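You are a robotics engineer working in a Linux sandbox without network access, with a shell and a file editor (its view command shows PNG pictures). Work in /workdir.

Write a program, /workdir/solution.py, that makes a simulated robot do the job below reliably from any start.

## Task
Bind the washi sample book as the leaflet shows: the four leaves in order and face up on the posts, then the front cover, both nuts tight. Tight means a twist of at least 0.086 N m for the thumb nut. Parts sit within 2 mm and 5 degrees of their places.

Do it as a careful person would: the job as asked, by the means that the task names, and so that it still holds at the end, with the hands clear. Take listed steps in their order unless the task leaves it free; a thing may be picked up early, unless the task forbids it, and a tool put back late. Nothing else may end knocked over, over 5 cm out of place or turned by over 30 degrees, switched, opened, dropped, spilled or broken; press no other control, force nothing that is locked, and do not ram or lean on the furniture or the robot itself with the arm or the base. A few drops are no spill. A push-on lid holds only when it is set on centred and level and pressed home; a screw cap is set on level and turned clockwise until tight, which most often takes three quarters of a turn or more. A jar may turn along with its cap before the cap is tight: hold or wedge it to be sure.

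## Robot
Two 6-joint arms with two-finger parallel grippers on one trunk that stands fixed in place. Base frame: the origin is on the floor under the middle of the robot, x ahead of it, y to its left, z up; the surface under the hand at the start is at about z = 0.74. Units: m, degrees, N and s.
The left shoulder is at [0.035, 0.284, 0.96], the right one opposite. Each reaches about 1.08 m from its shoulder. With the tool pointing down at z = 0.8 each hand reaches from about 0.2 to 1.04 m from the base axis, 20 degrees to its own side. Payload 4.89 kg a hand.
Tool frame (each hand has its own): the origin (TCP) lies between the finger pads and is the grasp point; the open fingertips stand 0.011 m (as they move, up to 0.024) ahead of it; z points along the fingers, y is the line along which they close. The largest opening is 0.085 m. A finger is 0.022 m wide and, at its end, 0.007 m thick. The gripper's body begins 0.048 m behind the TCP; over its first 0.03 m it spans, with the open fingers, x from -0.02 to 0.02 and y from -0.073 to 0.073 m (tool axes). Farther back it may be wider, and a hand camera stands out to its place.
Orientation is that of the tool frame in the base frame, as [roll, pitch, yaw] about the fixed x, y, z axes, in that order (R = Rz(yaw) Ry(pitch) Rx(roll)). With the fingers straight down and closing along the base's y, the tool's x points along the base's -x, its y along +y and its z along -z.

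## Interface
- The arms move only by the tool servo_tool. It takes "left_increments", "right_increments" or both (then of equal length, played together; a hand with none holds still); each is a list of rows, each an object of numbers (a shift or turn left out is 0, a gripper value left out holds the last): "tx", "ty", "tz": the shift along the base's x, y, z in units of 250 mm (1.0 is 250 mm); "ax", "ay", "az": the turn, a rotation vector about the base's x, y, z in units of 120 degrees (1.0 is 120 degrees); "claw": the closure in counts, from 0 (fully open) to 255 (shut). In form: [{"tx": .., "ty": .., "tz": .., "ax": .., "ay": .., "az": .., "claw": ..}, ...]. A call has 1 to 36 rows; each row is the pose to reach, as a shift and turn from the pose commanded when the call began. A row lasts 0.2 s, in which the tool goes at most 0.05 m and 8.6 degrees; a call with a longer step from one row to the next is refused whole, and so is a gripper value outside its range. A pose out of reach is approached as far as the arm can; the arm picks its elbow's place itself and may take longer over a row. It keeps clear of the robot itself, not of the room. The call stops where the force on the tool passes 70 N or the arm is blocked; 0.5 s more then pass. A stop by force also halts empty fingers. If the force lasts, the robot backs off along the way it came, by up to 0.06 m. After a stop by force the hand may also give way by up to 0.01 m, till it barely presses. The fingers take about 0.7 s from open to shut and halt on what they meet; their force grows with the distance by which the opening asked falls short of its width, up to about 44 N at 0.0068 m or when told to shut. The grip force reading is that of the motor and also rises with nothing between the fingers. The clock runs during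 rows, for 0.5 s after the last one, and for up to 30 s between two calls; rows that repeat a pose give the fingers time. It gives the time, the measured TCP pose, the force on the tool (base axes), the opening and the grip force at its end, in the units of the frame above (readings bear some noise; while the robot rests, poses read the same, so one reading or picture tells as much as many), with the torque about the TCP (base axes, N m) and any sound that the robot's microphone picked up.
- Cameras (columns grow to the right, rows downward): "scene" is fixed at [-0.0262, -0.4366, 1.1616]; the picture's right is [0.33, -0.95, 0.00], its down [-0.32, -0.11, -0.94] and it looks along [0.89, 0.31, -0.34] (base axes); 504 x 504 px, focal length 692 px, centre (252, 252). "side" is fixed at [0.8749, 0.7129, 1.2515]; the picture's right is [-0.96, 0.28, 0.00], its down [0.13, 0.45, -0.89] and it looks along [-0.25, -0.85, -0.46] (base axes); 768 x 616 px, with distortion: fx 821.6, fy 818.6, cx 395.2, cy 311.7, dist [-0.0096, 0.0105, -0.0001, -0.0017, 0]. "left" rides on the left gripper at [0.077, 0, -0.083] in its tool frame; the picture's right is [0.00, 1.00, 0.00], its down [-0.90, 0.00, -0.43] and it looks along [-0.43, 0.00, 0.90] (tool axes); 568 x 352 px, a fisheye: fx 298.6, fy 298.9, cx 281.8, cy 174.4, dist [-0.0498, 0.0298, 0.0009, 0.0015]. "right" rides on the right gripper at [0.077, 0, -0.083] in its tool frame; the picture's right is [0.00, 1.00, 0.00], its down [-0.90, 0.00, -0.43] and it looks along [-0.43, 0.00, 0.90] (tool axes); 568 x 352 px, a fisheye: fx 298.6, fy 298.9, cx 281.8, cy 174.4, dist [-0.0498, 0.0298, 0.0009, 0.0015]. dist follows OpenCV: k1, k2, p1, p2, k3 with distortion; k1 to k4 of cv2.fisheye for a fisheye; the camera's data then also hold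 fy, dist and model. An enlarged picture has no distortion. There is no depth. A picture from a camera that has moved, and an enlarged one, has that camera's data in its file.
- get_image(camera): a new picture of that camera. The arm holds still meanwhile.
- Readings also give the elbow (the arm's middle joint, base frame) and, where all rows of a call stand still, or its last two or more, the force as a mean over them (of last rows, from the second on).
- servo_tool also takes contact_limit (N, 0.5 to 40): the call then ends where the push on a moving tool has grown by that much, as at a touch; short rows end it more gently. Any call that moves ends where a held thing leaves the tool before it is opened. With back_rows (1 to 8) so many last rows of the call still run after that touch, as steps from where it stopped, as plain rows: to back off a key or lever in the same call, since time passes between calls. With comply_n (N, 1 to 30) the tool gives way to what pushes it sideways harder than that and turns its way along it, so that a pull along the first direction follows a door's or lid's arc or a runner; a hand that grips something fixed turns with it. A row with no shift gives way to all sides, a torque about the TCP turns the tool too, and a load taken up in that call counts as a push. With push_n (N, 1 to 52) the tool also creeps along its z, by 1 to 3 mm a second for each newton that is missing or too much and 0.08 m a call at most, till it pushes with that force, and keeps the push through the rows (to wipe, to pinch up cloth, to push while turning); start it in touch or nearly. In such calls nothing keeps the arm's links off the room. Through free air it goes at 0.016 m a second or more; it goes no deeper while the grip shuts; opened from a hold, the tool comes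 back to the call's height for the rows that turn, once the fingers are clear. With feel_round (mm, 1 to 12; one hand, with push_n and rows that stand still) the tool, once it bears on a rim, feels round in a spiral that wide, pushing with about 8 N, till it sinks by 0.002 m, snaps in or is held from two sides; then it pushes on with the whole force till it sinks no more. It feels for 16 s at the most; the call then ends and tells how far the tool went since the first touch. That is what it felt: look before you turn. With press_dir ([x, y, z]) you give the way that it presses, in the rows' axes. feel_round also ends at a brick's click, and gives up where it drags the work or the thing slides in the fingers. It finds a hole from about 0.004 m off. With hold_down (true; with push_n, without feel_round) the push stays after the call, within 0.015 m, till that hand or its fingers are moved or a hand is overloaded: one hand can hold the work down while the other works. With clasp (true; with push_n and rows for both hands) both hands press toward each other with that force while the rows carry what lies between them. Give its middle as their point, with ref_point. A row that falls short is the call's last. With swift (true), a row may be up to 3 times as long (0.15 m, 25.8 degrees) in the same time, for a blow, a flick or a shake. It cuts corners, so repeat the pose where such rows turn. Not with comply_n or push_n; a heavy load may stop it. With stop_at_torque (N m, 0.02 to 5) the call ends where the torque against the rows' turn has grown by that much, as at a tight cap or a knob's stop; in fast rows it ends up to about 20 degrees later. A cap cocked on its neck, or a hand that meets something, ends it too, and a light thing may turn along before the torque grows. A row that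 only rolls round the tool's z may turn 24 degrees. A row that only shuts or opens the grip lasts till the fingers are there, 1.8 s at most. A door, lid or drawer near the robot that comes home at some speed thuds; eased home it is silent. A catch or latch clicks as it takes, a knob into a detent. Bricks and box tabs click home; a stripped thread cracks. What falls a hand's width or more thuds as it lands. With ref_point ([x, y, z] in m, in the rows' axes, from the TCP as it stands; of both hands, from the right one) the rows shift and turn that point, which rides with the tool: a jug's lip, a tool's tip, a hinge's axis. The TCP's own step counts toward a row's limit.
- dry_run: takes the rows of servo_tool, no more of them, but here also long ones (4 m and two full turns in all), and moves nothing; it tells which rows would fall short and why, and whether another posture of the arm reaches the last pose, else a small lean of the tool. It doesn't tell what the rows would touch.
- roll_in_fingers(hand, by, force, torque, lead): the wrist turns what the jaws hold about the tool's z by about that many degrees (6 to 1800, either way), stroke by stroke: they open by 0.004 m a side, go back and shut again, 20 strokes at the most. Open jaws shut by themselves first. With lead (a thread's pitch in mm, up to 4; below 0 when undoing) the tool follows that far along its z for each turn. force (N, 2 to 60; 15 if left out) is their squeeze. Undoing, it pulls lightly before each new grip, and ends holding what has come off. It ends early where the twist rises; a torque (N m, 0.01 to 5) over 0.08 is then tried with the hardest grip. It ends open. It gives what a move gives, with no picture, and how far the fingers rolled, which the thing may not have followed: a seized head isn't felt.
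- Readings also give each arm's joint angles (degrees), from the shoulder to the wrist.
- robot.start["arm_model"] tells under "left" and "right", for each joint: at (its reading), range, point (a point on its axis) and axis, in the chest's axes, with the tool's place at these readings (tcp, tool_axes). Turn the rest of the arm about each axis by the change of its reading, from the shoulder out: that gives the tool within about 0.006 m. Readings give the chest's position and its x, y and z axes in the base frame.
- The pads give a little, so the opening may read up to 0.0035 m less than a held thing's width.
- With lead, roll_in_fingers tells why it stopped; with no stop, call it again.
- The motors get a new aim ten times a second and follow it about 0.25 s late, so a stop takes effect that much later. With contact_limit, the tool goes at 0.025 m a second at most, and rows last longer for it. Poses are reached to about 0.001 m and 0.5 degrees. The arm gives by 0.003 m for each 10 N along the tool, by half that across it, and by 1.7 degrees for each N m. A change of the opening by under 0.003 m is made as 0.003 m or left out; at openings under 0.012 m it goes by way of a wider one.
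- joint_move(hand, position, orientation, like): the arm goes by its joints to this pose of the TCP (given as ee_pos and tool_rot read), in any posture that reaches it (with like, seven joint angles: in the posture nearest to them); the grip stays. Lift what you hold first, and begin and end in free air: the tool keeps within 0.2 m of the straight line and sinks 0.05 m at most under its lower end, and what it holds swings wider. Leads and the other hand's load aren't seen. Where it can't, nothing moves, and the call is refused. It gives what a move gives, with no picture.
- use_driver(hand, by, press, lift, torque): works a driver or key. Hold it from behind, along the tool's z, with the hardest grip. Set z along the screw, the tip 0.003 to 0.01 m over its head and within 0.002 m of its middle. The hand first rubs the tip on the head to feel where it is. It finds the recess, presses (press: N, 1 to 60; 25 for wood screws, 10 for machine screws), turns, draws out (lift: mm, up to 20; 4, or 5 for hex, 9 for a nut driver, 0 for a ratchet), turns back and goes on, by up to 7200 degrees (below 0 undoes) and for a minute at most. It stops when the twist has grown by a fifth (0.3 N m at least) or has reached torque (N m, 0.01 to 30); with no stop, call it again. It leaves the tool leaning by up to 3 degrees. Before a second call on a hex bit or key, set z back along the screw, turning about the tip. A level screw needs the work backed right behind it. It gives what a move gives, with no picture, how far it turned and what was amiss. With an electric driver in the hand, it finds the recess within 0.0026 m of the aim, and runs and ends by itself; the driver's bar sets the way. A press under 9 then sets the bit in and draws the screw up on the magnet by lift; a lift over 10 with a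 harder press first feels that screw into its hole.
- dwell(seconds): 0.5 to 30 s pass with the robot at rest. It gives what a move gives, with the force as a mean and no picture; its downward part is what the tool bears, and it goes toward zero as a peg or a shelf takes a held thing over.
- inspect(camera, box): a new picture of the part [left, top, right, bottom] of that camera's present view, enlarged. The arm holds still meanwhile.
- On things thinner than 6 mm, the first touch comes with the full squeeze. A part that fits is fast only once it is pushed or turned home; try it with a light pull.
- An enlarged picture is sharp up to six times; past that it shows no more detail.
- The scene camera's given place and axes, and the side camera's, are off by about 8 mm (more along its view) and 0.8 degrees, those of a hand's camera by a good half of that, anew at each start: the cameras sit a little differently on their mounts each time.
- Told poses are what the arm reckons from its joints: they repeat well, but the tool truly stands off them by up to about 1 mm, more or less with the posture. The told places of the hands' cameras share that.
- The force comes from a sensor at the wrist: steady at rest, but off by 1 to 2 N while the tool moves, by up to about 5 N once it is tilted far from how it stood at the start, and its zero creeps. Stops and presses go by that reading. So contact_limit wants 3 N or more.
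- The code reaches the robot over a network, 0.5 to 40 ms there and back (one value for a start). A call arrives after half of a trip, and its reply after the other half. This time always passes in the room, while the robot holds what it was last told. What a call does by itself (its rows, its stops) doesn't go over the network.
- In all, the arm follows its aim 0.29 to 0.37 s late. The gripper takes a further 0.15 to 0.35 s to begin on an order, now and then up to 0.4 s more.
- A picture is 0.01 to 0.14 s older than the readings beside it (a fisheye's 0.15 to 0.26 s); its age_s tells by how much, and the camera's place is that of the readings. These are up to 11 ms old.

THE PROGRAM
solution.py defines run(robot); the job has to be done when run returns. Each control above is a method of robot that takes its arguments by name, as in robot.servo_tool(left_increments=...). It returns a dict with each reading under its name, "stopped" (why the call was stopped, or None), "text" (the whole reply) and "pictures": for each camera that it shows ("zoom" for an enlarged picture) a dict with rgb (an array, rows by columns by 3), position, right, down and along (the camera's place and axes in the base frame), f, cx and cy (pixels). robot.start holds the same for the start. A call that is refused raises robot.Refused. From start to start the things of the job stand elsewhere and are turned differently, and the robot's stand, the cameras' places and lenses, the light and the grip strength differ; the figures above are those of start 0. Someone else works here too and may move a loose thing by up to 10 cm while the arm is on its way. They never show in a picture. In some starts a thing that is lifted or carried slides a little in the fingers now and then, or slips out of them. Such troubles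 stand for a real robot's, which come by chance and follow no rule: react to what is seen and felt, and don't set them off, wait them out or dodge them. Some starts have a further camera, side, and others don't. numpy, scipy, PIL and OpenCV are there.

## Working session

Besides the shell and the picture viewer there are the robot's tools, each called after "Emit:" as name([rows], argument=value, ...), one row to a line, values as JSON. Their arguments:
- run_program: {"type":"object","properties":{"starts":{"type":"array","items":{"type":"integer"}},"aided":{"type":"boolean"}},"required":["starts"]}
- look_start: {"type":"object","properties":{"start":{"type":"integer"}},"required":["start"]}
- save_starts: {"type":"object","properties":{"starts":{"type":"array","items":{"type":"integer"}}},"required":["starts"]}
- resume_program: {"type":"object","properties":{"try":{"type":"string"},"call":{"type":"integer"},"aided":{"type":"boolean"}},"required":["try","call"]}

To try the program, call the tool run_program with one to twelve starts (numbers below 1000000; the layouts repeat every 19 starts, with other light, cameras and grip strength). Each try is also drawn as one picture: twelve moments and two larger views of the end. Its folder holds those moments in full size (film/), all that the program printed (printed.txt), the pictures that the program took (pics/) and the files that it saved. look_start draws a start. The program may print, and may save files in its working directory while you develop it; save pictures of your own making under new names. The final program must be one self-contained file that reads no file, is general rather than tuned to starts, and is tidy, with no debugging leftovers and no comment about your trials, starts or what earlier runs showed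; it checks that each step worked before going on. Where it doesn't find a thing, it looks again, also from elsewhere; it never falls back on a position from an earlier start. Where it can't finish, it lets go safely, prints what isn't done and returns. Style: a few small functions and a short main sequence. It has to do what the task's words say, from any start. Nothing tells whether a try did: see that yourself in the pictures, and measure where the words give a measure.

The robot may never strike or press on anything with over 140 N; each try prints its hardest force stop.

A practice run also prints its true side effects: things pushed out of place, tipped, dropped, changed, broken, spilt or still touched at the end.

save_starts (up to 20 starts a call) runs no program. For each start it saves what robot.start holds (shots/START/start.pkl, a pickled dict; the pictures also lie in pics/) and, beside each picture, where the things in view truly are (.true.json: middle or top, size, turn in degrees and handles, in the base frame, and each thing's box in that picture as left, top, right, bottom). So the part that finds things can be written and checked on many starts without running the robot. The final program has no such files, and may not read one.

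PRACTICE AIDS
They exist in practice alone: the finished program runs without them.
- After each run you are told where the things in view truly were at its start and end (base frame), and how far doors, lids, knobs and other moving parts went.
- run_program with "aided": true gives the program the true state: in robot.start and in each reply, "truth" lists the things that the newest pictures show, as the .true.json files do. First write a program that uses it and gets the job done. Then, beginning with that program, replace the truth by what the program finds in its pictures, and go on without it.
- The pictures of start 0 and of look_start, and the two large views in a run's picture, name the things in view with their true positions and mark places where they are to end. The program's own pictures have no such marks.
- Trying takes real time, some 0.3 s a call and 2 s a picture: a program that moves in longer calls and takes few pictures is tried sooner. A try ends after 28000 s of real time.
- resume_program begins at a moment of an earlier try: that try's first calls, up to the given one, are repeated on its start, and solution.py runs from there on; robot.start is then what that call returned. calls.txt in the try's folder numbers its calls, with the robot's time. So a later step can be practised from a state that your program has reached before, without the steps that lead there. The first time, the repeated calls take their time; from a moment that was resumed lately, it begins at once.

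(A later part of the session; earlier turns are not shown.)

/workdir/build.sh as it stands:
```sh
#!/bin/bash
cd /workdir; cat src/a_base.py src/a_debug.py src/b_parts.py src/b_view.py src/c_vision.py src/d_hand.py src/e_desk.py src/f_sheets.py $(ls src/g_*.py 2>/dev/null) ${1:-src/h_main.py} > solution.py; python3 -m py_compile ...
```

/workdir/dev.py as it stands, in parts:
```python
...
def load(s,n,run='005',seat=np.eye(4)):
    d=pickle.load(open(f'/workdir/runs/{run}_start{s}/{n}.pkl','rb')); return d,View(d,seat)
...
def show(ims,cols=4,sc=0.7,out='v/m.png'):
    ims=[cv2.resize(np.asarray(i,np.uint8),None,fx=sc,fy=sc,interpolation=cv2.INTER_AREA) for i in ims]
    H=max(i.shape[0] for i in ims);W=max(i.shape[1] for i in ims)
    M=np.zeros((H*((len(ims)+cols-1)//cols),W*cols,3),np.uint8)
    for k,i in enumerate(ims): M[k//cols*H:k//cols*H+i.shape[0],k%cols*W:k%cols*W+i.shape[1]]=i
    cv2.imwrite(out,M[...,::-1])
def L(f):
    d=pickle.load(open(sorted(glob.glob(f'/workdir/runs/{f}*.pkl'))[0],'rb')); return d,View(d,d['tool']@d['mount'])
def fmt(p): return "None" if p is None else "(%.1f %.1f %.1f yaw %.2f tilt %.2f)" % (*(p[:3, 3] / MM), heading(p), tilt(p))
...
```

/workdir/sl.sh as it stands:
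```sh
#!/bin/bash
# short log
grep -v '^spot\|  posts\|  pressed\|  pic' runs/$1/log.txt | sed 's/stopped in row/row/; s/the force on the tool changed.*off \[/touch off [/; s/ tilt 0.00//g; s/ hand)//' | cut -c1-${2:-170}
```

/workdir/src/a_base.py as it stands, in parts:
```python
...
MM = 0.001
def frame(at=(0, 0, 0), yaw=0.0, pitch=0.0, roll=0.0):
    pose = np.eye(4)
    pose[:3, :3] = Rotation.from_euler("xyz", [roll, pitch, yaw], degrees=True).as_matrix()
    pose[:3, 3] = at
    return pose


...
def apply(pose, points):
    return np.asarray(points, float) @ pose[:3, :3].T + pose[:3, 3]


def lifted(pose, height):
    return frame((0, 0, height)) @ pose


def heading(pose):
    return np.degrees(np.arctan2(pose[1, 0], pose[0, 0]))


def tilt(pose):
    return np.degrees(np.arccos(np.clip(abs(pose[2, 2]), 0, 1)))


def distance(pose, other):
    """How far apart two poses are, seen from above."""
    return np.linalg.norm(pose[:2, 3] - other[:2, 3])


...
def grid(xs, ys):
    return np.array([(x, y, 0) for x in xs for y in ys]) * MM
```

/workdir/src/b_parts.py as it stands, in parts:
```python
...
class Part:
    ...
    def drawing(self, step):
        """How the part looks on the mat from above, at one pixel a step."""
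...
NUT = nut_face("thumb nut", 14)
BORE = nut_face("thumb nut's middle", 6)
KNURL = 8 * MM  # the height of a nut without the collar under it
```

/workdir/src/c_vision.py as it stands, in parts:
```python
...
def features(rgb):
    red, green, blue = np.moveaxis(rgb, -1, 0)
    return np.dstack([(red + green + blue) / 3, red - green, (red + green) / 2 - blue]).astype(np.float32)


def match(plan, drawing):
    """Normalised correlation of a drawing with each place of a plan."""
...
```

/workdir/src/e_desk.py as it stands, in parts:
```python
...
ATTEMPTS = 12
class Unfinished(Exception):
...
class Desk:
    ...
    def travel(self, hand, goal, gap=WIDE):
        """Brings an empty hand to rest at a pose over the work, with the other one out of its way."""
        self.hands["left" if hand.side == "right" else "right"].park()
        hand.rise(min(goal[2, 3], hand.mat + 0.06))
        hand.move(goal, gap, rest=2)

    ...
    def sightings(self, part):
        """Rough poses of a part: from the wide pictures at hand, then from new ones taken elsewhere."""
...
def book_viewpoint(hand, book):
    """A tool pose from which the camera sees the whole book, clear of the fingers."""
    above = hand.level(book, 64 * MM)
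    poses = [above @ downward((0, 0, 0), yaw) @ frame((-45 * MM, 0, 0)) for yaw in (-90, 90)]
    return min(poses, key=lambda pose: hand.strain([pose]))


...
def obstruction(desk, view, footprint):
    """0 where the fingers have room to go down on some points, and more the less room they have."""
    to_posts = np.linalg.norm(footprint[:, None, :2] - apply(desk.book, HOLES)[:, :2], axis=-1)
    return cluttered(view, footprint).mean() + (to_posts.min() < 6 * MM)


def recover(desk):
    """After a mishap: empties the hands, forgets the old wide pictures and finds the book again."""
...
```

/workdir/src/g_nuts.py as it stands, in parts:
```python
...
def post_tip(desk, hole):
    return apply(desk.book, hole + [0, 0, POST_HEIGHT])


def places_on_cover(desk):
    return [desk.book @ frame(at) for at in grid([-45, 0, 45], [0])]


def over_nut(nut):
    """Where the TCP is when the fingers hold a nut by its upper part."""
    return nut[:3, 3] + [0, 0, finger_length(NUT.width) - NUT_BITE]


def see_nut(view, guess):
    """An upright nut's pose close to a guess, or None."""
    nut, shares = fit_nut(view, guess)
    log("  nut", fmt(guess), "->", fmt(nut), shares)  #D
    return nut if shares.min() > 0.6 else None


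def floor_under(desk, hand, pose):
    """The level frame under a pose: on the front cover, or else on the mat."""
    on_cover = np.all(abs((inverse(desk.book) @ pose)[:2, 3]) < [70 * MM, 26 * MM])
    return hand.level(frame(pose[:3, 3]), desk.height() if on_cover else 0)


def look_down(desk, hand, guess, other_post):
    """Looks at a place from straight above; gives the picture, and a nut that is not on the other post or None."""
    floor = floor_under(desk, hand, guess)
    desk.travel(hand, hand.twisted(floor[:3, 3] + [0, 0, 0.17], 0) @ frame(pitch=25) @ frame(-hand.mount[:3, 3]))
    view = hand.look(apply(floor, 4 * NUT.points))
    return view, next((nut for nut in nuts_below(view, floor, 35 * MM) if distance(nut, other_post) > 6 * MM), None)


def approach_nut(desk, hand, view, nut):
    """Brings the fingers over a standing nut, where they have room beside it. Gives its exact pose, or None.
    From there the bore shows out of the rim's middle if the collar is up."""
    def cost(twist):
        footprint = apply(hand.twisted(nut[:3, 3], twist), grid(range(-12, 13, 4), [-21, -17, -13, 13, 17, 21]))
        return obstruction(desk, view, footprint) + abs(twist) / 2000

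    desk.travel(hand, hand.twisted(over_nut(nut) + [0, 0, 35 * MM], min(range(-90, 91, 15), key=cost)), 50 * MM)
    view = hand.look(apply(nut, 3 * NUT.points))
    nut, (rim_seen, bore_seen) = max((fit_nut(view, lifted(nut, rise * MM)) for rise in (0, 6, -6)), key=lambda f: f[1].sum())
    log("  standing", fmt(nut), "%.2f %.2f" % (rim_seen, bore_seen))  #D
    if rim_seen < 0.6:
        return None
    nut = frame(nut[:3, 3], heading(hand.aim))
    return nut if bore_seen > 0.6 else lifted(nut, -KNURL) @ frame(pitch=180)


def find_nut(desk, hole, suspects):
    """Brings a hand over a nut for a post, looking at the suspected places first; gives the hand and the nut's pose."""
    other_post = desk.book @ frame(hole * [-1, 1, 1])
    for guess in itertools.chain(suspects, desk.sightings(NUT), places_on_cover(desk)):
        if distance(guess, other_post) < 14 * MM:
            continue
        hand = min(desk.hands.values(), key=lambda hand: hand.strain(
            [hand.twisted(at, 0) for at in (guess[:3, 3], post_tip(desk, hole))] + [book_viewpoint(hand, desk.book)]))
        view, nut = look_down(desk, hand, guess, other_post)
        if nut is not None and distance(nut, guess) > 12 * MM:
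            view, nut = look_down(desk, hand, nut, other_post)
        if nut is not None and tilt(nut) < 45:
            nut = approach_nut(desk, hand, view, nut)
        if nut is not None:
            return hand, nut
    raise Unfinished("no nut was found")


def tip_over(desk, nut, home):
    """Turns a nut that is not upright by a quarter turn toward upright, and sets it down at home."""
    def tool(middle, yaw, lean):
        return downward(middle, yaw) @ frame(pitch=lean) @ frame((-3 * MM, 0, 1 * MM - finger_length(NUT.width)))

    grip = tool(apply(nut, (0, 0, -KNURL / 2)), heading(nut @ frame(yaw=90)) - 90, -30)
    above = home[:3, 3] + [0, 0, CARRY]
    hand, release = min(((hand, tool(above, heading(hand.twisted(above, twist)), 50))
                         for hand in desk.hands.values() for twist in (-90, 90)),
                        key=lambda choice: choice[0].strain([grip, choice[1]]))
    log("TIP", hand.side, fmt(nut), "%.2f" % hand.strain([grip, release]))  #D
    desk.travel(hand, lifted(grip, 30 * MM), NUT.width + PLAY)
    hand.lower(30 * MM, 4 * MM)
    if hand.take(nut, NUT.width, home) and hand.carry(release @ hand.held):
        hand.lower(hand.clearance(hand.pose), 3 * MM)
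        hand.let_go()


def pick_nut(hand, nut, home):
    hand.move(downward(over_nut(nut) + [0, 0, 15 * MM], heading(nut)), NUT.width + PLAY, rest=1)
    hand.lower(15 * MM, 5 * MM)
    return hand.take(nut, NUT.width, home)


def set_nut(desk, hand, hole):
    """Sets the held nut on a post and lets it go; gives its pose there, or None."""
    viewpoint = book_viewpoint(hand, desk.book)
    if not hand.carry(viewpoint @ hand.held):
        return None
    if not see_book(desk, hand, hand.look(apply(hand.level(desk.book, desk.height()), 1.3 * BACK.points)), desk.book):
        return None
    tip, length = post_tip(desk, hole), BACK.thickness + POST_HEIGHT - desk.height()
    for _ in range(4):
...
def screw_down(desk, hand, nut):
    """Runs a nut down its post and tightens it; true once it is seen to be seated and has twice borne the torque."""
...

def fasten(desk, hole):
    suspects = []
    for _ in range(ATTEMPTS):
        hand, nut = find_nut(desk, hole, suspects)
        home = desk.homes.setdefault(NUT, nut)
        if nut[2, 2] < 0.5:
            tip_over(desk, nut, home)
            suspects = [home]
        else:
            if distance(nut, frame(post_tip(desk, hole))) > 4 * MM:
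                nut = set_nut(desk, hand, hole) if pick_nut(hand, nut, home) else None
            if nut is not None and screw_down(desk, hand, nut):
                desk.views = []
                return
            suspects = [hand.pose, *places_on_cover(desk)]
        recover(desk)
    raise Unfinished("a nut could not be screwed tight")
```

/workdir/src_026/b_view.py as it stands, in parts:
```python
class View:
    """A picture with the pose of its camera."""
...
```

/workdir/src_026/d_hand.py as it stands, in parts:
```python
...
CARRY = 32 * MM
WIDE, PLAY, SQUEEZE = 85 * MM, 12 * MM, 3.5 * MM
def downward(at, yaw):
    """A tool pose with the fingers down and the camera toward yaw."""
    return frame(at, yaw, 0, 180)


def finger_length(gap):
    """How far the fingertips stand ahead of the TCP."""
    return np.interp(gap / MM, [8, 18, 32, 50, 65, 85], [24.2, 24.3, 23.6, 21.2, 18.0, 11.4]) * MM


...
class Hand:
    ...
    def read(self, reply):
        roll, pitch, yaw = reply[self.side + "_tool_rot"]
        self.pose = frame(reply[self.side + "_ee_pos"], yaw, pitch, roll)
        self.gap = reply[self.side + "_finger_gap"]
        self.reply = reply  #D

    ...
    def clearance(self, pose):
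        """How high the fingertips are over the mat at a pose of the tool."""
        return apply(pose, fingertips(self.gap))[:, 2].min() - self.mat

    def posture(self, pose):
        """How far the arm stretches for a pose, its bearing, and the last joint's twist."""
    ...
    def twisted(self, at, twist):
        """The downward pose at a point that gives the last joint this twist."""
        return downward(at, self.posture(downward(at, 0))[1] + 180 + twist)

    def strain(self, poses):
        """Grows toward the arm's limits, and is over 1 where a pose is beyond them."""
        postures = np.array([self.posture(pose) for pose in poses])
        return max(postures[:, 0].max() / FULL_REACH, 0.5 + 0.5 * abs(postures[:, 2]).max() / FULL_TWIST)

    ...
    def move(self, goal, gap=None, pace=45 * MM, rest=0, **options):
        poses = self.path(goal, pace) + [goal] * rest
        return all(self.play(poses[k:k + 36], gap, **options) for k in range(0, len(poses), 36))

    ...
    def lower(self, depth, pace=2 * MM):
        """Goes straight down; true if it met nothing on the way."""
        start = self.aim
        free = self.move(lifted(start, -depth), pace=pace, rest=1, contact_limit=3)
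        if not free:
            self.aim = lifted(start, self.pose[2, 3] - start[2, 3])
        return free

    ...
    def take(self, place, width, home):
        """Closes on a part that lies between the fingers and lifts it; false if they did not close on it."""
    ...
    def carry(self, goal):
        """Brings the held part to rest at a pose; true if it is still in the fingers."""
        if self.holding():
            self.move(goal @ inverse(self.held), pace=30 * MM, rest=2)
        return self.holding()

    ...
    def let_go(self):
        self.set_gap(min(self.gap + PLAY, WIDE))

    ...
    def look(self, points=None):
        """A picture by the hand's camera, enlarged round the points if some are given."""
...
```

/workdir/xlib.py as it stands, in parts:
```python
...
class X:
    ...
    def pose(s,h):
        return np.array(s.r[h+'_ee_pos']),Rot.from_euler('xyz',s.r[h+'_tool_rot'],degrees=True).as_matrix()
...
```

```bash
cd /workdir && ./st.sh 027_start9; ./sl.sh 027_start9 170 | grep -v '  post\|   aim\|  collar\|  measure\|nut over\|  turned\|torque grew' | head -190
```

```text
== 027_start9
| nut SLIP@309.9 R | nut SLIP@351.3 R TIP90 | nut R | nut SLIP@422.7 R | nut h(0.1,0.2,18.4,0) sunk1.55 ....... 68T 25T 11T seat0.70 TIP90 MISS R TIP90 SLIP@745.6 MISS R TIP90 MISS R TIP90 MISS R SHORT@914.0 TIP90 MISS R TIP90 MISS R TIP90 MISS R TIP90 MISS R TIP90 MISS R TIP90 MISS R TIP90 MISS R TIP90 MISS R !  a nut could not be screwed tight
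  book (642.3 -14.1 751.0 yaw -133.74) -> (642.3 -14.2 750.8 yaw -133.68)
  grooves 0.01
  below ['(470.1 -84.6 759.0 yaw 0.00)'] None
  standing (468.5 -84.9 762.2 yaw -5.86 tilt 0.56) 0.98 1.00
gripped nut -0.4 F [-0.3, 0.0, 0.2] T [-0.02, -0.03, -0.01] gap 0.0176 grip 17.6
   STOP right 309.9 row 7 (right: the held thing left the tool; the commanded pose is now the measured one off [-87.75 -16.52  -3.  ] F [-0.4, 0.1, 0.3] T [-0.02, -0.03, 
RECOVER
  book (642.3 -14.2 750.8 yaw -133.68) -> (642.3 -14.2 750.9 yaw -133.60)
  grooves 0.05
  below [] None
  grooves 0.08
  below [] None
  grooves 0.08
  below [] None
  grooves 0.07
  below [] None
  grooves 0.00
  below [] None
  grooves 0.01
  below ['(425.1 -131.4 759.0 yaw 0.00)'] None
  standing (423.3 -131.7 762.4 yaw -5.70 tilt 0.50) 0.96 1.00
gripped nut -0.0 F [0.1, 0.2, 0.0] T [-0.02, 0.03, -0.01] gap 0.0180 grip 17.6
   STOP right 351.3 DROP the held thing left the tool off [ 0.26 -0.24 -0.4 ] F [-0.5, 0.1, 0.1] T [-0.01, -0.06, -0.01] gap 0.0148 grip 0.1
RECOVER
  book (642.3 -14.2 750.9 yaw -133.60) -> (642.4 -14.2 750.9 yaw -133.66)
  grooves 0.41
  below [] (690.6 -35.0 757.0 yaw 37.47 tilt 90.00)
  grooves 0.42
  below [] (690.5 -35.1 757.0 yaw 37.56 tilt 90.00)
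TIP left (690.5 -35.1 757.0 yaw 37.56 tilt 90.00) 0.89
gripped nut -0.8 F [-1.1, -0.6, 2.9] T [0.11, -0.03, 0.0] gap 0.0172 grip 18.0
RECOVER
  book (642.4 -14.2 750.9 yaw -133.66) -> (642.4 -14.3 750.6 yaw -133.75)
  grooves 0.02
  below ['(468.5 -83.9 759.0 yaw 0.00)'] None
  standing (467.3 -84.9 762.3 yaw 5.38 tilt 0.65) 0.98 1.00
gripped nut -0.4 F [-0.6, 0.0, 0.0] T [0.02, -0.09, 0.0] gap 0.0176 grip 18.4
  book (642.4 -14.3 750.6 yaw -133.75) -> (642.3 -14.3 750.7 yaw -133.69)
   STOP right 422.7 DROP the held thing left the tool off [-0.11  0.13  0.12] F [-0.5, 0.2, -0.1] T [-0.03, -0.05, -0.02] gap 0.0148 grip 0.0
RECOVER
  book (642.3 -14.3 750.7 yaw -133.69) -> (642.4 -14.1 750.6 yaw -133.68)
  grooves 0.17
  below [] None
  grooves 0.19
  below [] None
  grooves 0.08
  below [] None
  grooves 0.07
  below [] None
  grooves 0.03
  below ['(579.0 -155.5 759.0 yaw 0.00)'] None
  standing (578.1 -155.6 760.2 yaw -0.00 tilt 0.41) 0.94 1.00
gripped nut -0.0 F [-0.7, 0.2, -0.1] T [-0.03, -0.08, 0.0] gap 0.0180 grip 18.0
  book (642.4 -14.1 750.6 yaw -133.68) -> (642.2 -14.2 750.8 yaw -133.58)
  nut (696.7 -4.1 785.8 yaw 136.41 tilt 0.14) -> (696.6 -4.4 785.1 yaw 136.40 tilt 0.08) [0.83 1.  ]
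held (0.1 0.2 18.4 yaw 0.18 tilt 0.30)
   STOP right 470.3 row 8 (right: touch off [-0.05 -0.16  3.95] F [-0.3, 0.4, 0.4] T [-0.06, -0.06, -0.01] gap 0.0180 grip 17.9
set sunk 1.55 [-0.03 -0.16] F [-0.3, 0.4, 0.4] T [-0.06, -0.06, -0.01] gap 0.0180 grip 17.9
  nut (685.3 6.7 778.2 yaw 136.32) -> (685.5 6.2 778.6 yaw 136.33 tilt 0.54) [0.85 1.  ]
  nut (685.5 6.2 778.6 yaw 136.33) -> (687.1 5.5 778.4 yaw 136.33 tilt 0.80) [0.94 1.  ]
  nut (687.1 5.5 778.4 yaw 136.33) -> (688.7 5.4 777.4 yaw 136.39 tilt 0.74) [0.96 1.  ]
  nut (688.7 5.4 777.4 yaw 136.39) -> (689.9 5.1 776.7 yaw 136.40 tilt 0.44) [0.94 1.  ]
  nut (689.9 5.1 776.7 yaw 136.40) -> (691.4 4.3 776.0 yaw 136.41 tilt 0.73) [0.88 1.  ]
  nut (691.4 4.3 776.0 yaw 136.41) -> (692.5 3.4 775.1 yaw 136.39 tilt 0.60) [0.92 0.97]
  nut (692.5 3.4 775.1 yaw 136.39) -> (693.8 2.7 774.2 yaw 136.40 tilt 0.25) [0.9 1. ]
  nut (693.8 2.7 774.2 yaw 136.40) -> (695.2 2.0 773.9 yaw 136.41 tilt 0.39) [0.92 1.  ]
  nut (695.2 2.0 773.9 yaw 136.41) -> (695.3 2.4 773.6 yaw 136.41 tilt 0.47) [1. 1.]
  nut (695.3 2.4 773.6 yaw 136.41) -> (695.5 1.9 773.6 yaw 136.44 tilt 0.33) [0.94 1.  ]
  nut (695.5 1.9 773.6 yaw 136.44) -> (695.4 1.6 773.7 yaw 136.47 tilt 0.33) [0.88 1.  ]
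  grooves 0.40
  below [] (704.1 -17.8 757.0 yaw -49.44 tilt 90.00)
TIP right (704.1 -17.8 757.0 yaw -49.44 tilt 90.00) 0.85
   STOP right 699.4 row 11 (right: touch off [ 1.07 -0.05  4.32] F [-0.5, -0.9, 0.1] T [0.0, -0.06, -0.04] gap 0.0296 grip 0.0
gripped nut -2.8 F [-1.4, -0.2, 1.6] T [-0.03, -0.06, -0.03] gap 0.0152 grip 1.5
RECOVER
  book (642.2 -14.2 750.8 yaw -133.58) -> (644.4 8.1 751.1 yaw -166.18)
  grooves 0.00
  below [] None
  grooves 0.39
  below [] (704.8 -17.2 757.0 yaw -49.49 tilt 90.00)
TIP right (704.8 -17.2 757.0 yaw -49.49 tilt 90.00) 0.85
   STOP right 743.3 row 11 (right: touch off [ 0.82 -0.46  3.52] F [-0.4, -0.7, 0.5] T [-0.04, -0.08, -0.04] gap 0.0304 grip 0.1
   STOP right 745.6 row 4 (right: the held thing left the tool; the commanded pose is now the measured one off [0.72 0.24 0.8 ] F [-0.4, -0.1, 0.4] T [-0.01, 0.0, -0.02] 
gripped nut -2.8 F [-0.4, -0.1, 0.4] T [-0.01, 0.0, -0.02] gap 0.0152 grip 1.7
RECOVER
  book (644.4 8.1 751.1 yaw -166.18) -> (644.3 9.8 750.8 yaw -165.20)
  grooves 0.00
  below [] None
  grooves 0.51
  below [] (706.0 -12.7 757.0 yaw -14.25 tilt 90.00)
TIP right (706.0 -12.7 757.0 yaw -14.25 tilt 90.00) 0.94
   STOP right 780.8 row 8 (right: touch off [ 0.26 -0.   12.22] F [-0.8, -0.3, 0.5] T [-0.02, -0.11, -0.03] gap 0.0296 grip 0.0
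gripped nut -3.2 F [-0.8, 0.1, 0.5] T [-0.07, -0.12, 0.0] gap 0.0148 grip 0.0
RECOVER
  book (644.3 9.8 750.8 yaw -165.20) -> (642.0 5.8 750.8 yaw -168.43)
  grooves 0.00
  below [] None
  grooves 0.51
  below [] (704.4 -15.3 770.9 yaw -0.27 tilt 90.00)
  grooves 0.43
  below [] (705.3 -17.4 756.9 yaw 0.12 tilt 90.00)
TIP left (705.3 -17.4 756.9 yaw 0.12 tilt 90.00) 0.98
   STOP left 848.2 row 8 (left: touch off [ 0.33  0.27 13.12] F [0.3, 0.4, 0.9] T [0.07, 0.01, 0.02] gap 0.0304 grip 0.5
gripped nut -3.6 F [0.7, -0.2, 2.1] T [0.11, 0.07, 0.0] gap 0.0144 grip 0.1
RECOVER
  book (642.0 5.8 750.8 yaw -168.43) -> (642.1 1.5 750.6 yaw -171.58)
  grooves 0.00
  below [] None
  grooves 0.46
  below [] (705.0 -21.3 770.9 yaw 5.21 tilt 90.00)
   STOP left 914.0 SHORT off [-3.91  5.79  2.54] F [0.4, 0.4, 0.9] T [-0.01, 0.04, 0.05] gap 0.0852 grip 0.1
  grooves 0.41
  below [] (705.7 -24.6 756.9 yaw 5.83 tilt 90.00)
TIP left (705.7 -24.6 756.9 yaw 5.83 tilt 90.00) 0.98
   STOP left 922.9 row 8 (left: touch off [-0.68  0.57 14.22] F [0.9, -0.2, 1.5] T [0.14, 0.01, 0.01] gap 0.0300 grip 0.5
gripped nut -3.2 F [0.7, -0.3, 1.8] T [0.14, 0.01, 0.01] gap 0.0148 grip 0.0
RECOVER
  book (642.1 1.5 750.6 yaw -171.58) -> (642.0 2.0 751.1 yaw -171.43)
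  grooves 0.00
  below [] None
  grooves 0.03
  below [] None
  grooves 0.44
  below [] (706.2 -23.8 757.0 yaw 5.25 tilt 90.00)
TIP left (706.2 -23.8 757.0 yaw 5.25 tilt 90.00) 0.98
   STOP left 982.2 row 8 (left: touch off [ 0.16  0.48 13.32] F [-0.1, -0.1, 1.3] T [0.14, -0.1, 0.0] gap 0.0304 grip 0.3
gripped nut -3.6 F [0.0, 0.0, 2.2] T [0.1, -0.11, 0.02] gap 0.0144 grip 0.1
RECOVER
  book (642.0 2.0 751.1 yaw -171.43) -> (641.8 2.3 750.9 yaw -171.17)
  grooves 0.00
  below [] None
  grooves 0.43
  below [] (706.4 -24.5 757.0 yaw 5.68 tilt 90.00)
TIP left (706.4 -24.5 757.0 yaw 5.68 tilt 90.00) 0.98
   STOP left 1046.6 row 8 (left: touch off [-0.03  0.12 13.52] F [0.1, -0.5, 1.2] T [0.12, -0.07, 0.0] gap 0.0300 grip 0.0
gripped nut -3.2 F [0.0, -0.3, 0.8] T [0.11, -0.02, 0.02] gap 0.0148 grip 0.0
RECOVER
  book (641.8 2.3 750.9 yaw -171.17) -> (641.4 2.9 750.8 yaw -170.50)
  grooves 0.00
  below [] None
  grooves 0.03
  below [] None
  grooves 0.40
  below [] (706.4 -24.3 757.0 yaw 5.82 tilt 90.00)
TIP left (706.4 -24.3 757.0 yaw 5.82 tilt 90.00) 0.98
   STOP left 1105.7 row 8 (left: touch off [ 0.29  0.41 13.32] F [0.6, 0.0, 1.1] T [0.14, -0.05, -0.02] gap 0.0300 grip 0.3
gripped nut -3.2 F [-0.2, 0.0, 0.3] T [0.08, -0.02, 0.02] gap 0.0148 grip 0.0
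RECOVER
  book (641.4 2.9 750.8 yaw -170.50) -> (641.3 3.5 750.8 yaw -170.45)
  grooves 0.00
  below [] None
  grooves 0.42
  below [] (706.6 -24.4 757.0 yaw 5.85 tilt 90.00)
TIP left (706.6 -24.4 757.0 yaw 5.85 tilt 90.00) 0.98
   STOP left 1159.1 row 8 (left: touch off [ 0.31  0.16 13.12] F [0.6, -0.8, 0.9] T [0.19, -0.02, -0.05] gap 0.0304 grip 0.2
gripped nut -3.6 F [0.1, -0.7, 0.8] T [0.17, -0.01, -0.04] gap 0.0144 grip 0.0
RECOVER
  book (641.3 3.5 750.8 yaw -170.45) -> (640.9 3.6 750.7 yaw -170.33)
  grooves 0.00
  below [] None
  grooves 0.41
  below [] (706.3 -24.5 757.0 yaw 5.76 tilt 90.00)
TIP left (706.3 -24.5 757.0 yaw 5.76 tilt 90.00) 0.98
   STOP left 1209.3 row 8 (left: touch off [ 0.44  0.23 13.22] F [0.3, 0.0, 1.5] T [0.09, -0.06, 0.01] gap 0.0296 grip 0.3
gripped nut -3.2 F [-0.3, -0.1, 1.2] T [0.09, -0.1, 0.01] gap 0.0148 grip 0.1
RECOVER
  book (640.9 3.6 750.7 yaw -170.33) -> (641.0 4.6 750.7 yaw -169.66)
  grooves 0.00
  below [] None
  grooves 0.03
  below [] None
  grooves 0.39
  below [] (706.6 -24.6 757.0 yaw 5.28 tilt 90.00)
TIP left (706.6 -24.6 757.0 yaw 5.28 tilt 90.00) 0.98
   STOP left 1269.0 row 8 (left: touch off [ 0.13  0.58 13.02] F [0.4, -0.4, 1.6] T [0.13, -0.04, 0.01] gap 0.0296 grip 0.1
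gripped nut -3.2 F [0.0, -0.3, 1.1] T [0.1, -0.04, 0.01] gap 0.0148 grip 0.1
RECOVER
  book (641.0 4.6 750.7 yaw -169.66) -> (640.9 4.5 750.7 yaw -169.59)
  grooves 0.00
  below [] None
  grooves 0.42
  below [] (706.6 -25.1 757.0 yaw 5.54 tilt 90.00)
TIP left (706.6 -25.1 757.0 yaw 5.54 tilt 90.00) 0.98
   STOP left 1322.8 row 8 (left: touch off [-0.08  0.6  13.22] F [0.3, 0.3, 1.4] T [0.05, -0.06, 0.05] gap 0.0296 grip 0.1
gripped nut -3.2 F [-0.3, 0.4, 1.0] T [0.03, -0.06, 0.05] gap 0.0148 grip 0.0
RECOVER
  book (640.9 4.5 750.7 yaw -169.59) -> (640.9 4.2 750.7 yaw -169.70)
!  a nut could not be screwed tight
```

View /workdir/runs/027_start9/film.png

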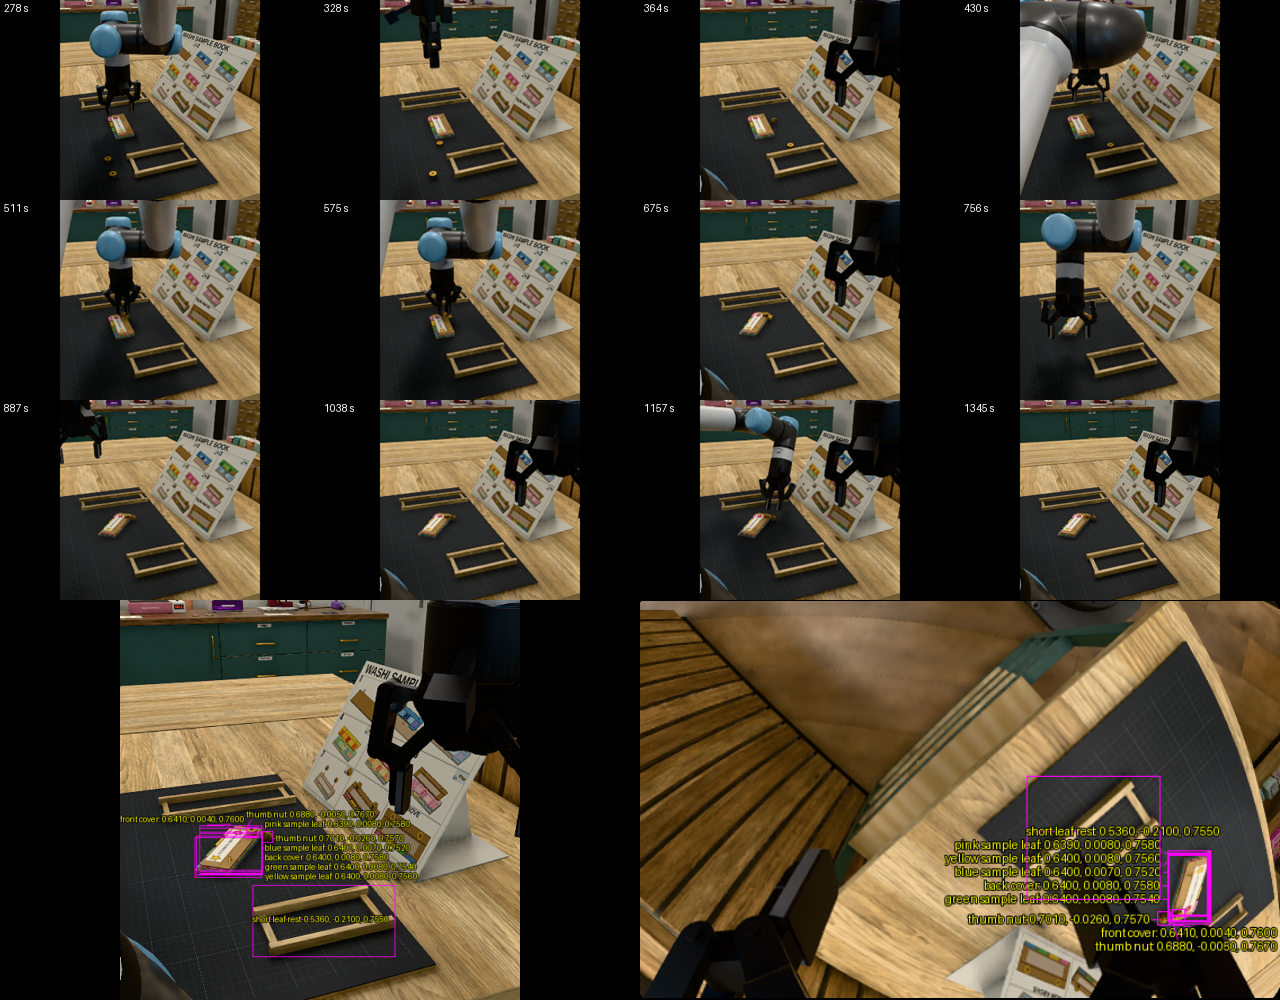

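```bash
cd /workdir && grep -A2 'pressed' runs/027_start9/log.txt | grep -v '^--' | tail -14 | cut -c1-200; for d in runs/01[67]_*; do echo -n "$(basename $d) "; grep '  book (' $d/log.txt | sed 's/.*-> //' | awk '{printf "%s ",$5}' ; grep '  turned' $d/log.txt | awk '$3=="True"||$2<290{printf "%s%s ",$2,substr($3,1,1)}'; echo; done
```

```text
  turned 305 False (693.7 3.5 790.1 yaw 53.90 tilt 0.36) F [0.4, 0.6, 5.7] T [-0.02, -0.08, 0.0] gap 0.0172 grip 16.6
  pic 37 screw_down right 604.0 land [ 0.62  0.15 -0.63]
  pressed (694.3 3.2 790.9 yaw -1.50 tilt 0.10) F [-2.6, -0.6, 7.5] T [-0.08, -0.14, -0.03] gap 0.0176 grip 16.9
  turned 305 False (695.3 3.1 789.6 yaw 53.80 tilt 0.32) F [0.5, 1.2, 5.6] T [-0.13, -0.23, 0.01] gap 0.0172 grip 17.1
  pic 38 screw_down right 628.1 land [ 0.28 -0.19 -0.71]
  pressed (695.8 2.4 791.0 yaw -1.50 tilt 0.00) F [-2.4, -1.0, 7.6] T [-0.02, -0.14, -0.04] gap 0.0176 grip 18.1
   STOP right 635.7 stopped in row 9 (right hand): the torque grew by the amount asked; the commanded pose is now the measured one off [ 0.22 -0.09  3.48] F [-1.2, 0.0, 0.4] T [0.06, -0.18, -0.05] gap
  turned 68 True (695.4 1.9 790.0 yaw -69.40 tilt 0.14) F [-1.2, 0.0, 0.4] T [0.06, -0.18, -0.05] gap 0.0172 grip 17.3
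  pressed (695.0 2.2 791.8 yaw -1.30 tilt 0.22) F [-4.3, -1.8, 14.1] T [-0.1, 0.04, -0.04] gap 0.0180 grip 30.7
   STOP right 649.0 stopped in row 11 (right hand): the torque grew by the amount asked; the commanded pose is now the measured on off [ 0.39 -0.51  6.3 ] F [-0.7, -0.1, 0.6] T [-0.09, -0.11, -0.06] g
  turned 25 True (695.7 1.9 790.6 yaw -26.30 tilt 0.41) F [-0.7, -0.1, 0.6] T [-0.09, -0.11, -0.06] gap 0.0172 grip 30.5
  pressed (695.5 1.8 791.5 yaw -1.30 tilt 0.14) F [-4.4, -1.6, 14.0] T [-0.11, 0.0, 0.01] gap 0.0176 grip 31.2
   STOP right 660.5 stopped in row 5 (right hand): the torque grew by the amount asked; the commanded pose is now the measured one off [ 0.03 -0.17  7.23] F [-0.6, 0.5, 1.1] T [-0.06, -0.17, -0.1] gap
  turned 11 True (695.5 1.7 791.5 yaw -12.20 tilt 0.10) F [-0.6, 0.5, 1.1] T [-0.06, -0.17, -0.1] gap 0.0176 grip 30.9
016_start0 111.71 112.29 112.27 111.99 112.70 112.22 112.73 44T 21T 4T 57T 12T 6T 
016_start2 -7.52 -7.62 -7.53 -7.57 -7.58 -7.36 -6.04 32T 17T 2T 
016_start3 167.78 167.52 167.80 167.72 167.86 167.88 167.65 170.29 35T 22T 25T 38T 22T 25T 
016_start4 -4.11 -4.19 -4.09 -4.10 -4.17 -4.31 -5.35 31T 15T 16T 66T 12T 11T 
016_start5 -134.95 -134.90 -134.88 -134.95 -134.92 -135.36 -133.01 33T 15T 7T 45T 9T 1T 
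016_start6 -154.16 -153.39 -153.46 -153.93 -153.36 -153.49 -153.62 -152.98 41T 34T 4T 38T 20T 5T 
017_start10 6.68 6.75 6.71 6.61 6.69 6.60 6.76 1.74 33T 22T 23T 50T 25T 6T 
017_start11 137.94 137.87 137.90 137.87 137.95 137.86 
017_start12 -135.30 -135.01 -134.78 -135.15 -134.87 -134.83 -134.05 10T 45F 38T 8T 121T 242T 18T 15T 
017_start13 
017_start14 -7.21 -7.32 -7.30 -7.13 -7.18 -7.20 -7.27 -7.27 -7.29 -7.30 -7.17 -7.06 -6.96 -8.21 48T 41T 10T 38T 23T 27T 
017_start15 -135.18 -134.40 -135.09 -135.21 -135.09 -135.20 -135.03 -138.07 39T 28T 35T 59T 10T 8T 
017_start16 57.94 57.87 57.88 57.85 57.82 57.89 
017_start17 -124.80 -124.68 -124.91 -125.49 -125.60 -125.82 -128.41 -128.42 127T 206T 304T 6T 8T 16T 2T 30T 14T 3T 
017_start18 15.63 15.28 15.38 15.45 15.54 15.55 15.64 10.01 46T 44T 18T 56T 13T 10T 
017_start7 145.42 145.36 145.30 145.24 145.32 145.24 145.21 145.34 145.24 
017_start8 -133.90 -133.89 -133.82 -133.71 -133.71 -133.79 -133.54 -133.76 -133.60 -133.70 -137.98 30T 5T 21T 28T 5T 64T 13T 12T 
017_start9 -134.24 -134.07 -133.95 -133.84 -133.81 -133.67 
```

```bash
cd /workdir && ls runs/027_start9/*.pkl | xargs -n1 basename | sed -n 17,46p | tr '\n' ' '; cat > t7.py <<'E'
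from dev import *
ims=[L(f'027_start9/p{n:03d}')[0]['rgb'] for n in (20,21,22,23,24,28,29,30,31,32,33,36,38,40,42,43)]
ims=[cv2.resize(i,(450,int(450*i.shape[0]/i.shape[1]))) for i in ims]
show(ims,4,0.9)
E
python3 t7.py
```

```text
p017_check_book.pkl p018_look_down.pkl p019_approach_nut.pkl p020_set_nut.pkl p021_check_book.pkl p022_look_down.pkl p023_look_down.pkl p024_look_down.pkl p025_look_down.pkl p026_survey.pkl p027_look_down.pkl p028_approach_nut.pkl p029_set_nut.pkl p030_set_nut.pkl p031_screw_down.pkl p032_screw_down.pkl p033_screw_down.pkl p034_screw_down.pkl p035_screw_down.pkl p036_screw_down.pkl p037_screw_down.pkl p038_screw_down.pkl p039_screw_down.pkl p040_screw_down.pkl p041_screw_down.pkl p042_survey.pkl p043_survey.pkl p044_survey.pkl p045_look_down.pkl p046_check_book.pkl 
```

View /workdir/v/m.png

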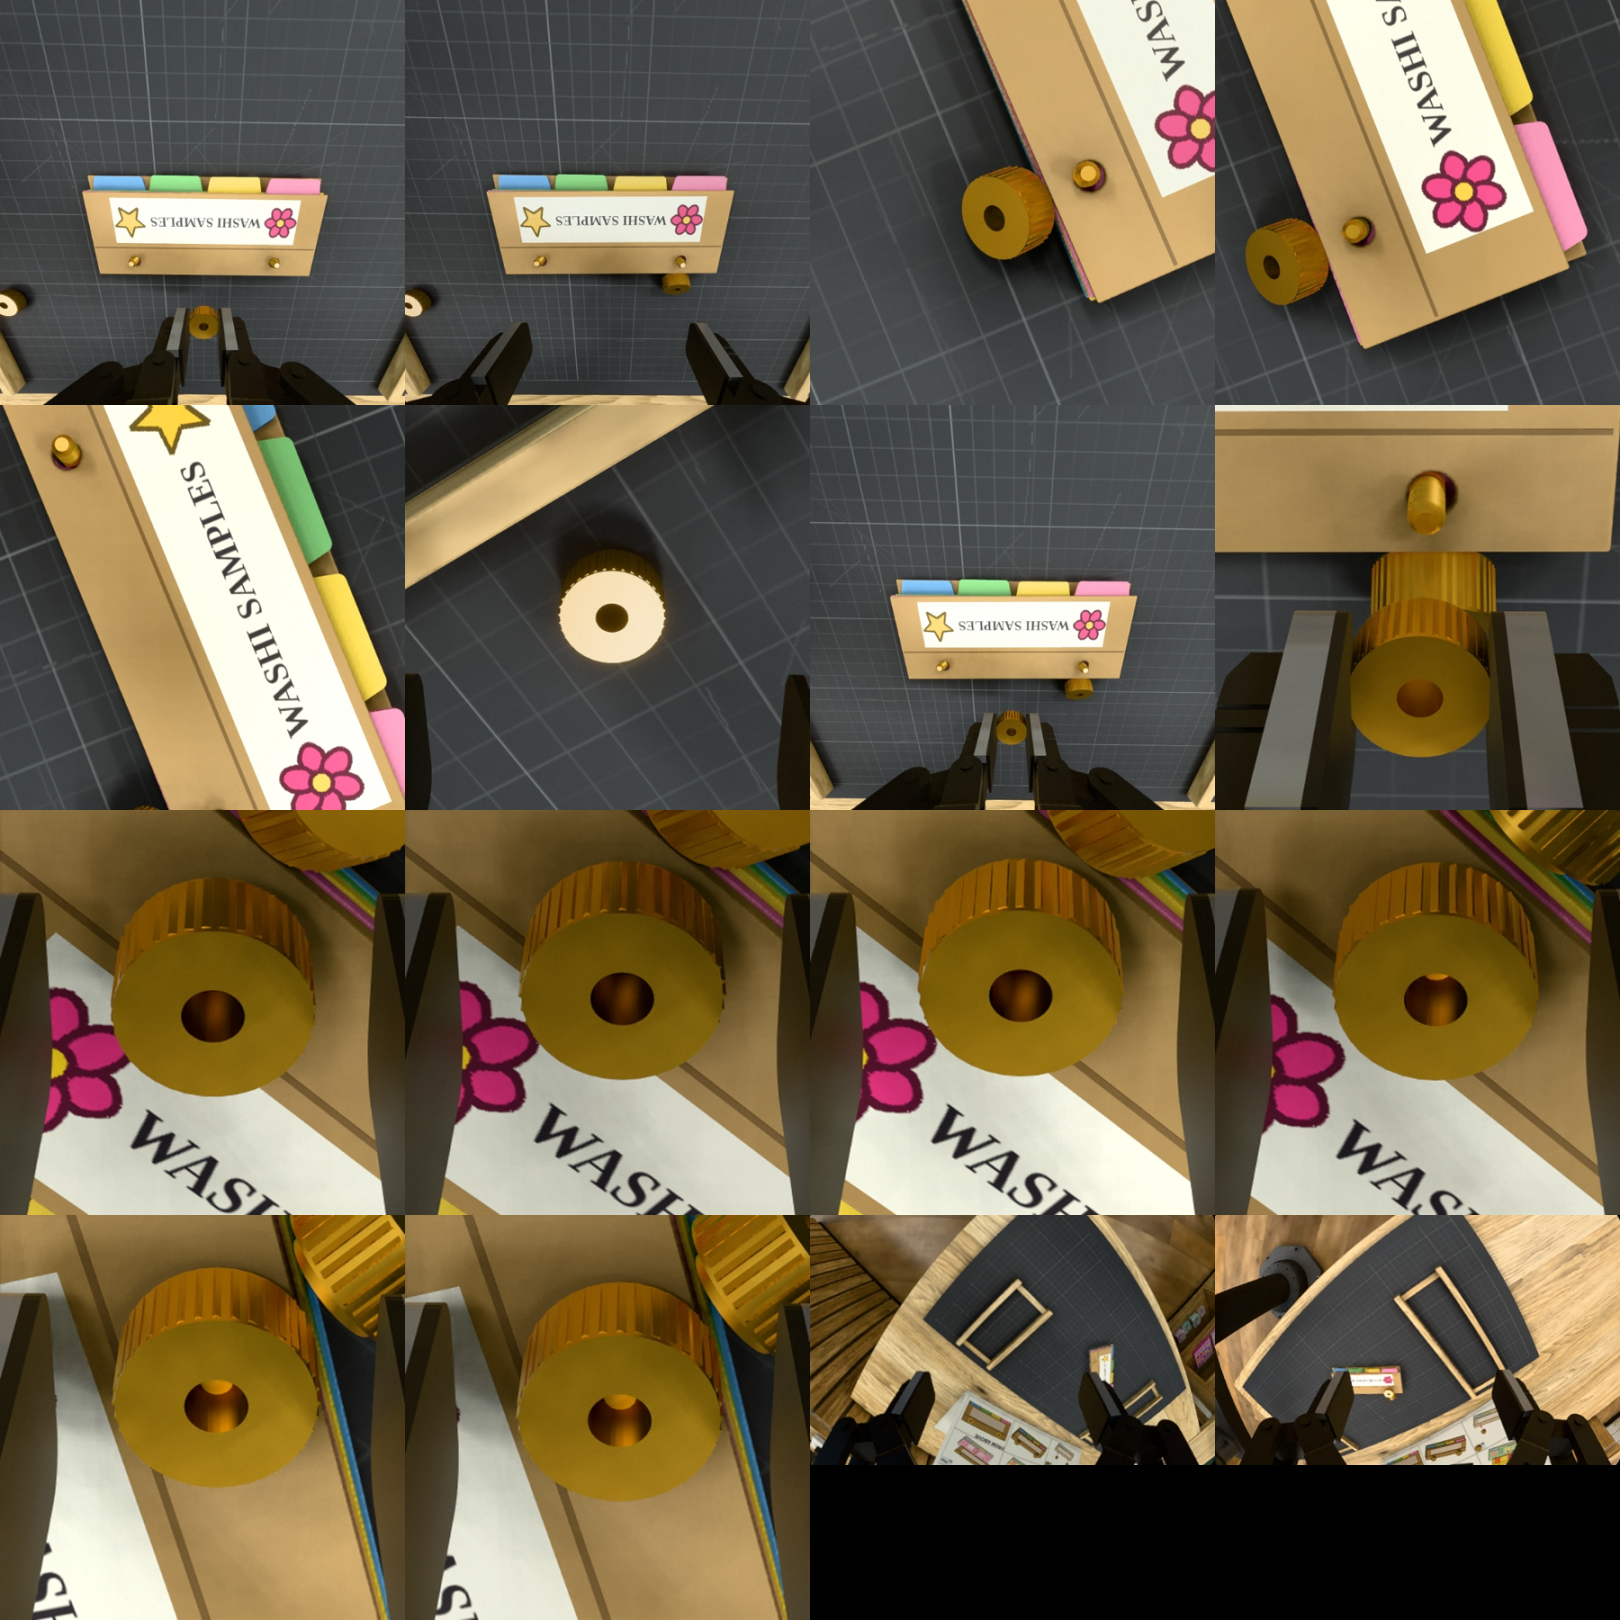

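```bash
cd /workdir && python3 - <<'E'
def sub(f,a,b):
    s=open(f).read(); assert s.count(a)==1,(f,a,s.count(a)); open(f,'w').write(s.replace(a,b))
s=open('src/g_nuts.py').read()
a=s.index('def approach_nut'); b=s.index('def set_nut')
s=s[:a]+'''def find_nut(desk, hole, suspects):
    """Looks for a nut for a post, first at the suspected places; gives the hand, its picture and the nut's pose."""
    other_post = desk.book @ frame(hole * [-1, 1, 1])
    for guess in itertools.chain(suspects, desk.sightings(NUT), places_on_cover(desk)):
        if distance(guess, other_post) < 14 * MM:
            continue
        hand = min(desk.hands.values(), key=lambda hand: hand.strain(
            [hand.twisted(at, 0) for at in (guess[:3, 3], post_tip(desk, hole))] + [book_viewpoint(hand, desk.book)]))
        view, nut = look_down(desk, hand, guess, other_post)
        if nut is not None and distance(nut, guess) > 12 * MM:
            view, nut = look_down(desk, hand, nut, other_post)
        if nut is not None:
            return hand, view, nut
    raise Unfinished("no nut was found")


def axis_heading(nut):
    """Where the flat face of a lying nut looks."""
    return np.degrees(np.arctan2(nut[1, 2], nut[0, 2]))


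def plan_nut_grip(desk, hand, view, nut):
    """Where the fingers have most room to take a nut. Gives the pose it would have standing, the tool's and its width."""
    def cost(yaw, width, offset):
        tool = downward(top, yaw) @ frame((offset * MM, 0, 0))
        beside_nut = np.outer([-1, 1], width / 2 / MM + np.array([4, 8, 12])).flat
        return (obstruction(desk, view, apply(tool, grid(range(-12, 13, 4), list(beside_nut))))
                + abs(hand.posture(tool)[2]) / 2000 + abs(offset) / 150 + (hand.strain([tool]) > 1))

    top = floor_under(desk, hand, nut @ frame((0, 0, -NUT.thickness / 2)))[:3, 3] + [0, 0, NUT.thickness]
    if tilt(nut) < 45:
        ways = [(heading(hand.twisted(top, twist)), NUT.width) for twist in range(-165, 166, 15)]
    else:
        ways = [(axis_heading(nut) + 90 * k, NUT.thickness if k % 2 else NUT.width) for k in range(4)]
    yaw, width, offset = min(((*way, offset) for way in ways for offset in (0, -6, 6)), key=lambda choice: cost(*choice))
    log("nutgrip %.0f %.0f %d cost %.2f" % (yaw, width / MM, offset, cost(yaw, width, offset)))  #D
    return frame(top, yaw), downward(over_nut(frame(top)), yaw) @ frame((offset * MM, 0, 0)), width


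def stands_upright(hand, nut):
    """Seen aslant, a nut's bore lies in the middle of its rim only if its flat face is up."""
    view = hand.look(apply(nut, 3 * NUT.points))
    return any(see_nut(view, lifted(nut, rise * MM)) is not None for rise in (0, 6, -6))


def pick_nut(hand, place, tool, width, home):
    hand.move(lifted(tool, 20 * MM), width + PLAY, rest=1)
    hand.lower(20 * MM, 5 * MM)
    return hand.take(place, width, home)


def tip_over(desk, nut, yaw):
    """Gives a nut that lies on its side or upside down a quarter turn toward upright."""
    def tool(height, yaw, lean):
        return (downward(middle + [0, 0, height], yaw) @ frame(pitch=lean)
                @ frame((-3 * MM, 0, 1 * MM - finger_length(NUT.width))))

    lying = tilt(nut) > 45
    middle = apply(nut, (0, 0, -KNURL / 2 if lying else KNURL / 2 - NUT.thickness))
    grip = tool(0, axis_heading(nut) if lying else yaw, -30)
    hand, release = min(((hand, tool(CARRY, heading(hand.twisted(middle, twist)), 50))
                         for hand in desk.hands.values() for twist in (-90, 90)),
                        key=lambda choice: choice[0].strain([grip, choice[1]]))
    log("TIP", hand.side, fmt(nut), "%.2f" % hand.strain([grip, release]))  #D
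    desk.travel(hand, lifted(grip, 30 * MM), NUT.width + PLAY)
    hand.lower(30 * MM, 4 * MM)
    if hand.take(frame(middle), NUT.width, frame(middle)) and hand.carry(release @ hand.held):
        hand.lower(hand.clearance(hand.pose), 3 * MM)
        hand.let_go()


'''+s[b:]
a=s.index('def fasten')
s=s[:a]+'''def fasten(desk, hole):
    suspects = []
    for _ in range(ATTEMPTS):
        hand, view, nut = find_nut(desk, hole, suspects)
        place, tool, width = plan_nut_grip(desk, hand, view, nut)
        home = desk.homes.setdefault(NUT, place)
        desk.travel(hand, lifted(tool, 35 * MM), 50 * MM)
        if tilt(nut) < 45 and stands_upright(hand, place):
            if distance(place, frame(post_tip(desk, hole))) < 4 * MM:
                nut = lifted(place, 4 * MM)
            else:
                nut = set_nut(desk, hand, hole) if pick_nut(hand, place, tool, width, home) else None
            if nut is not None and screw_down(desk, hand, nut):
                return recover(desk)
            suspects = [hand.pose, *places_on_cover(desk)]
        else:
            if distance(place, home) < 25 * MM:
                tip_over(desk, nut, heading(place))
            else:
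                pick_nut(hand, place, tool, width, home)
            suspects = [home, place]
        recover(desk)
    raise Unfinished("a nut could not be screwed tight")
'''
open('src/g_nuts.py','w').write(s)
sub('src/e_desk.py','(to_posts.min() < 6 * MM)','np.interp(to_posts.min() / MM, [6, 13], [1, 0])')
E
cat > t9.py <<'E'
from dev import *
log=lambda *a:None
exec(open('src/c_vision.py').read())
import re
for f in sorted(glob.glob('runs/027_start9/p*look_down.pkl'))[:24]:
    d=pickle.load(open(f,'rb')); v=View(d,d['tool']@d['mount']); c=v.pose[:3,3]
    fl=frame((c[0],c[1],c[2]-0.17+11*MM))
    plan=features(v.plan(fl,40*MM,MM)); m=match(plan,features(BORE.drawing(MM)))
    print(f[-18:-14],'%.2f'%m.max(),end=' | ')
E
python3 t9.py
```

```text
p003 0.95 | p006 0.28 | p007 0.37 | p008 0.33 | p009 0.39 | p011 0.25 | p012 0.96 | p015 0.27 | p016 0.28 | p018 0.95 | p022 0.66 | p023 0.45 | p024 0.33 | p025 0.37 | p027 0.93 | p045 0.72 | p047 0.17 | p050 0.68 | p052 0.15 | p054 0.68 | p056 0.15 | p063 0.75 | p064 0.56 | p066 0.18 | 
```

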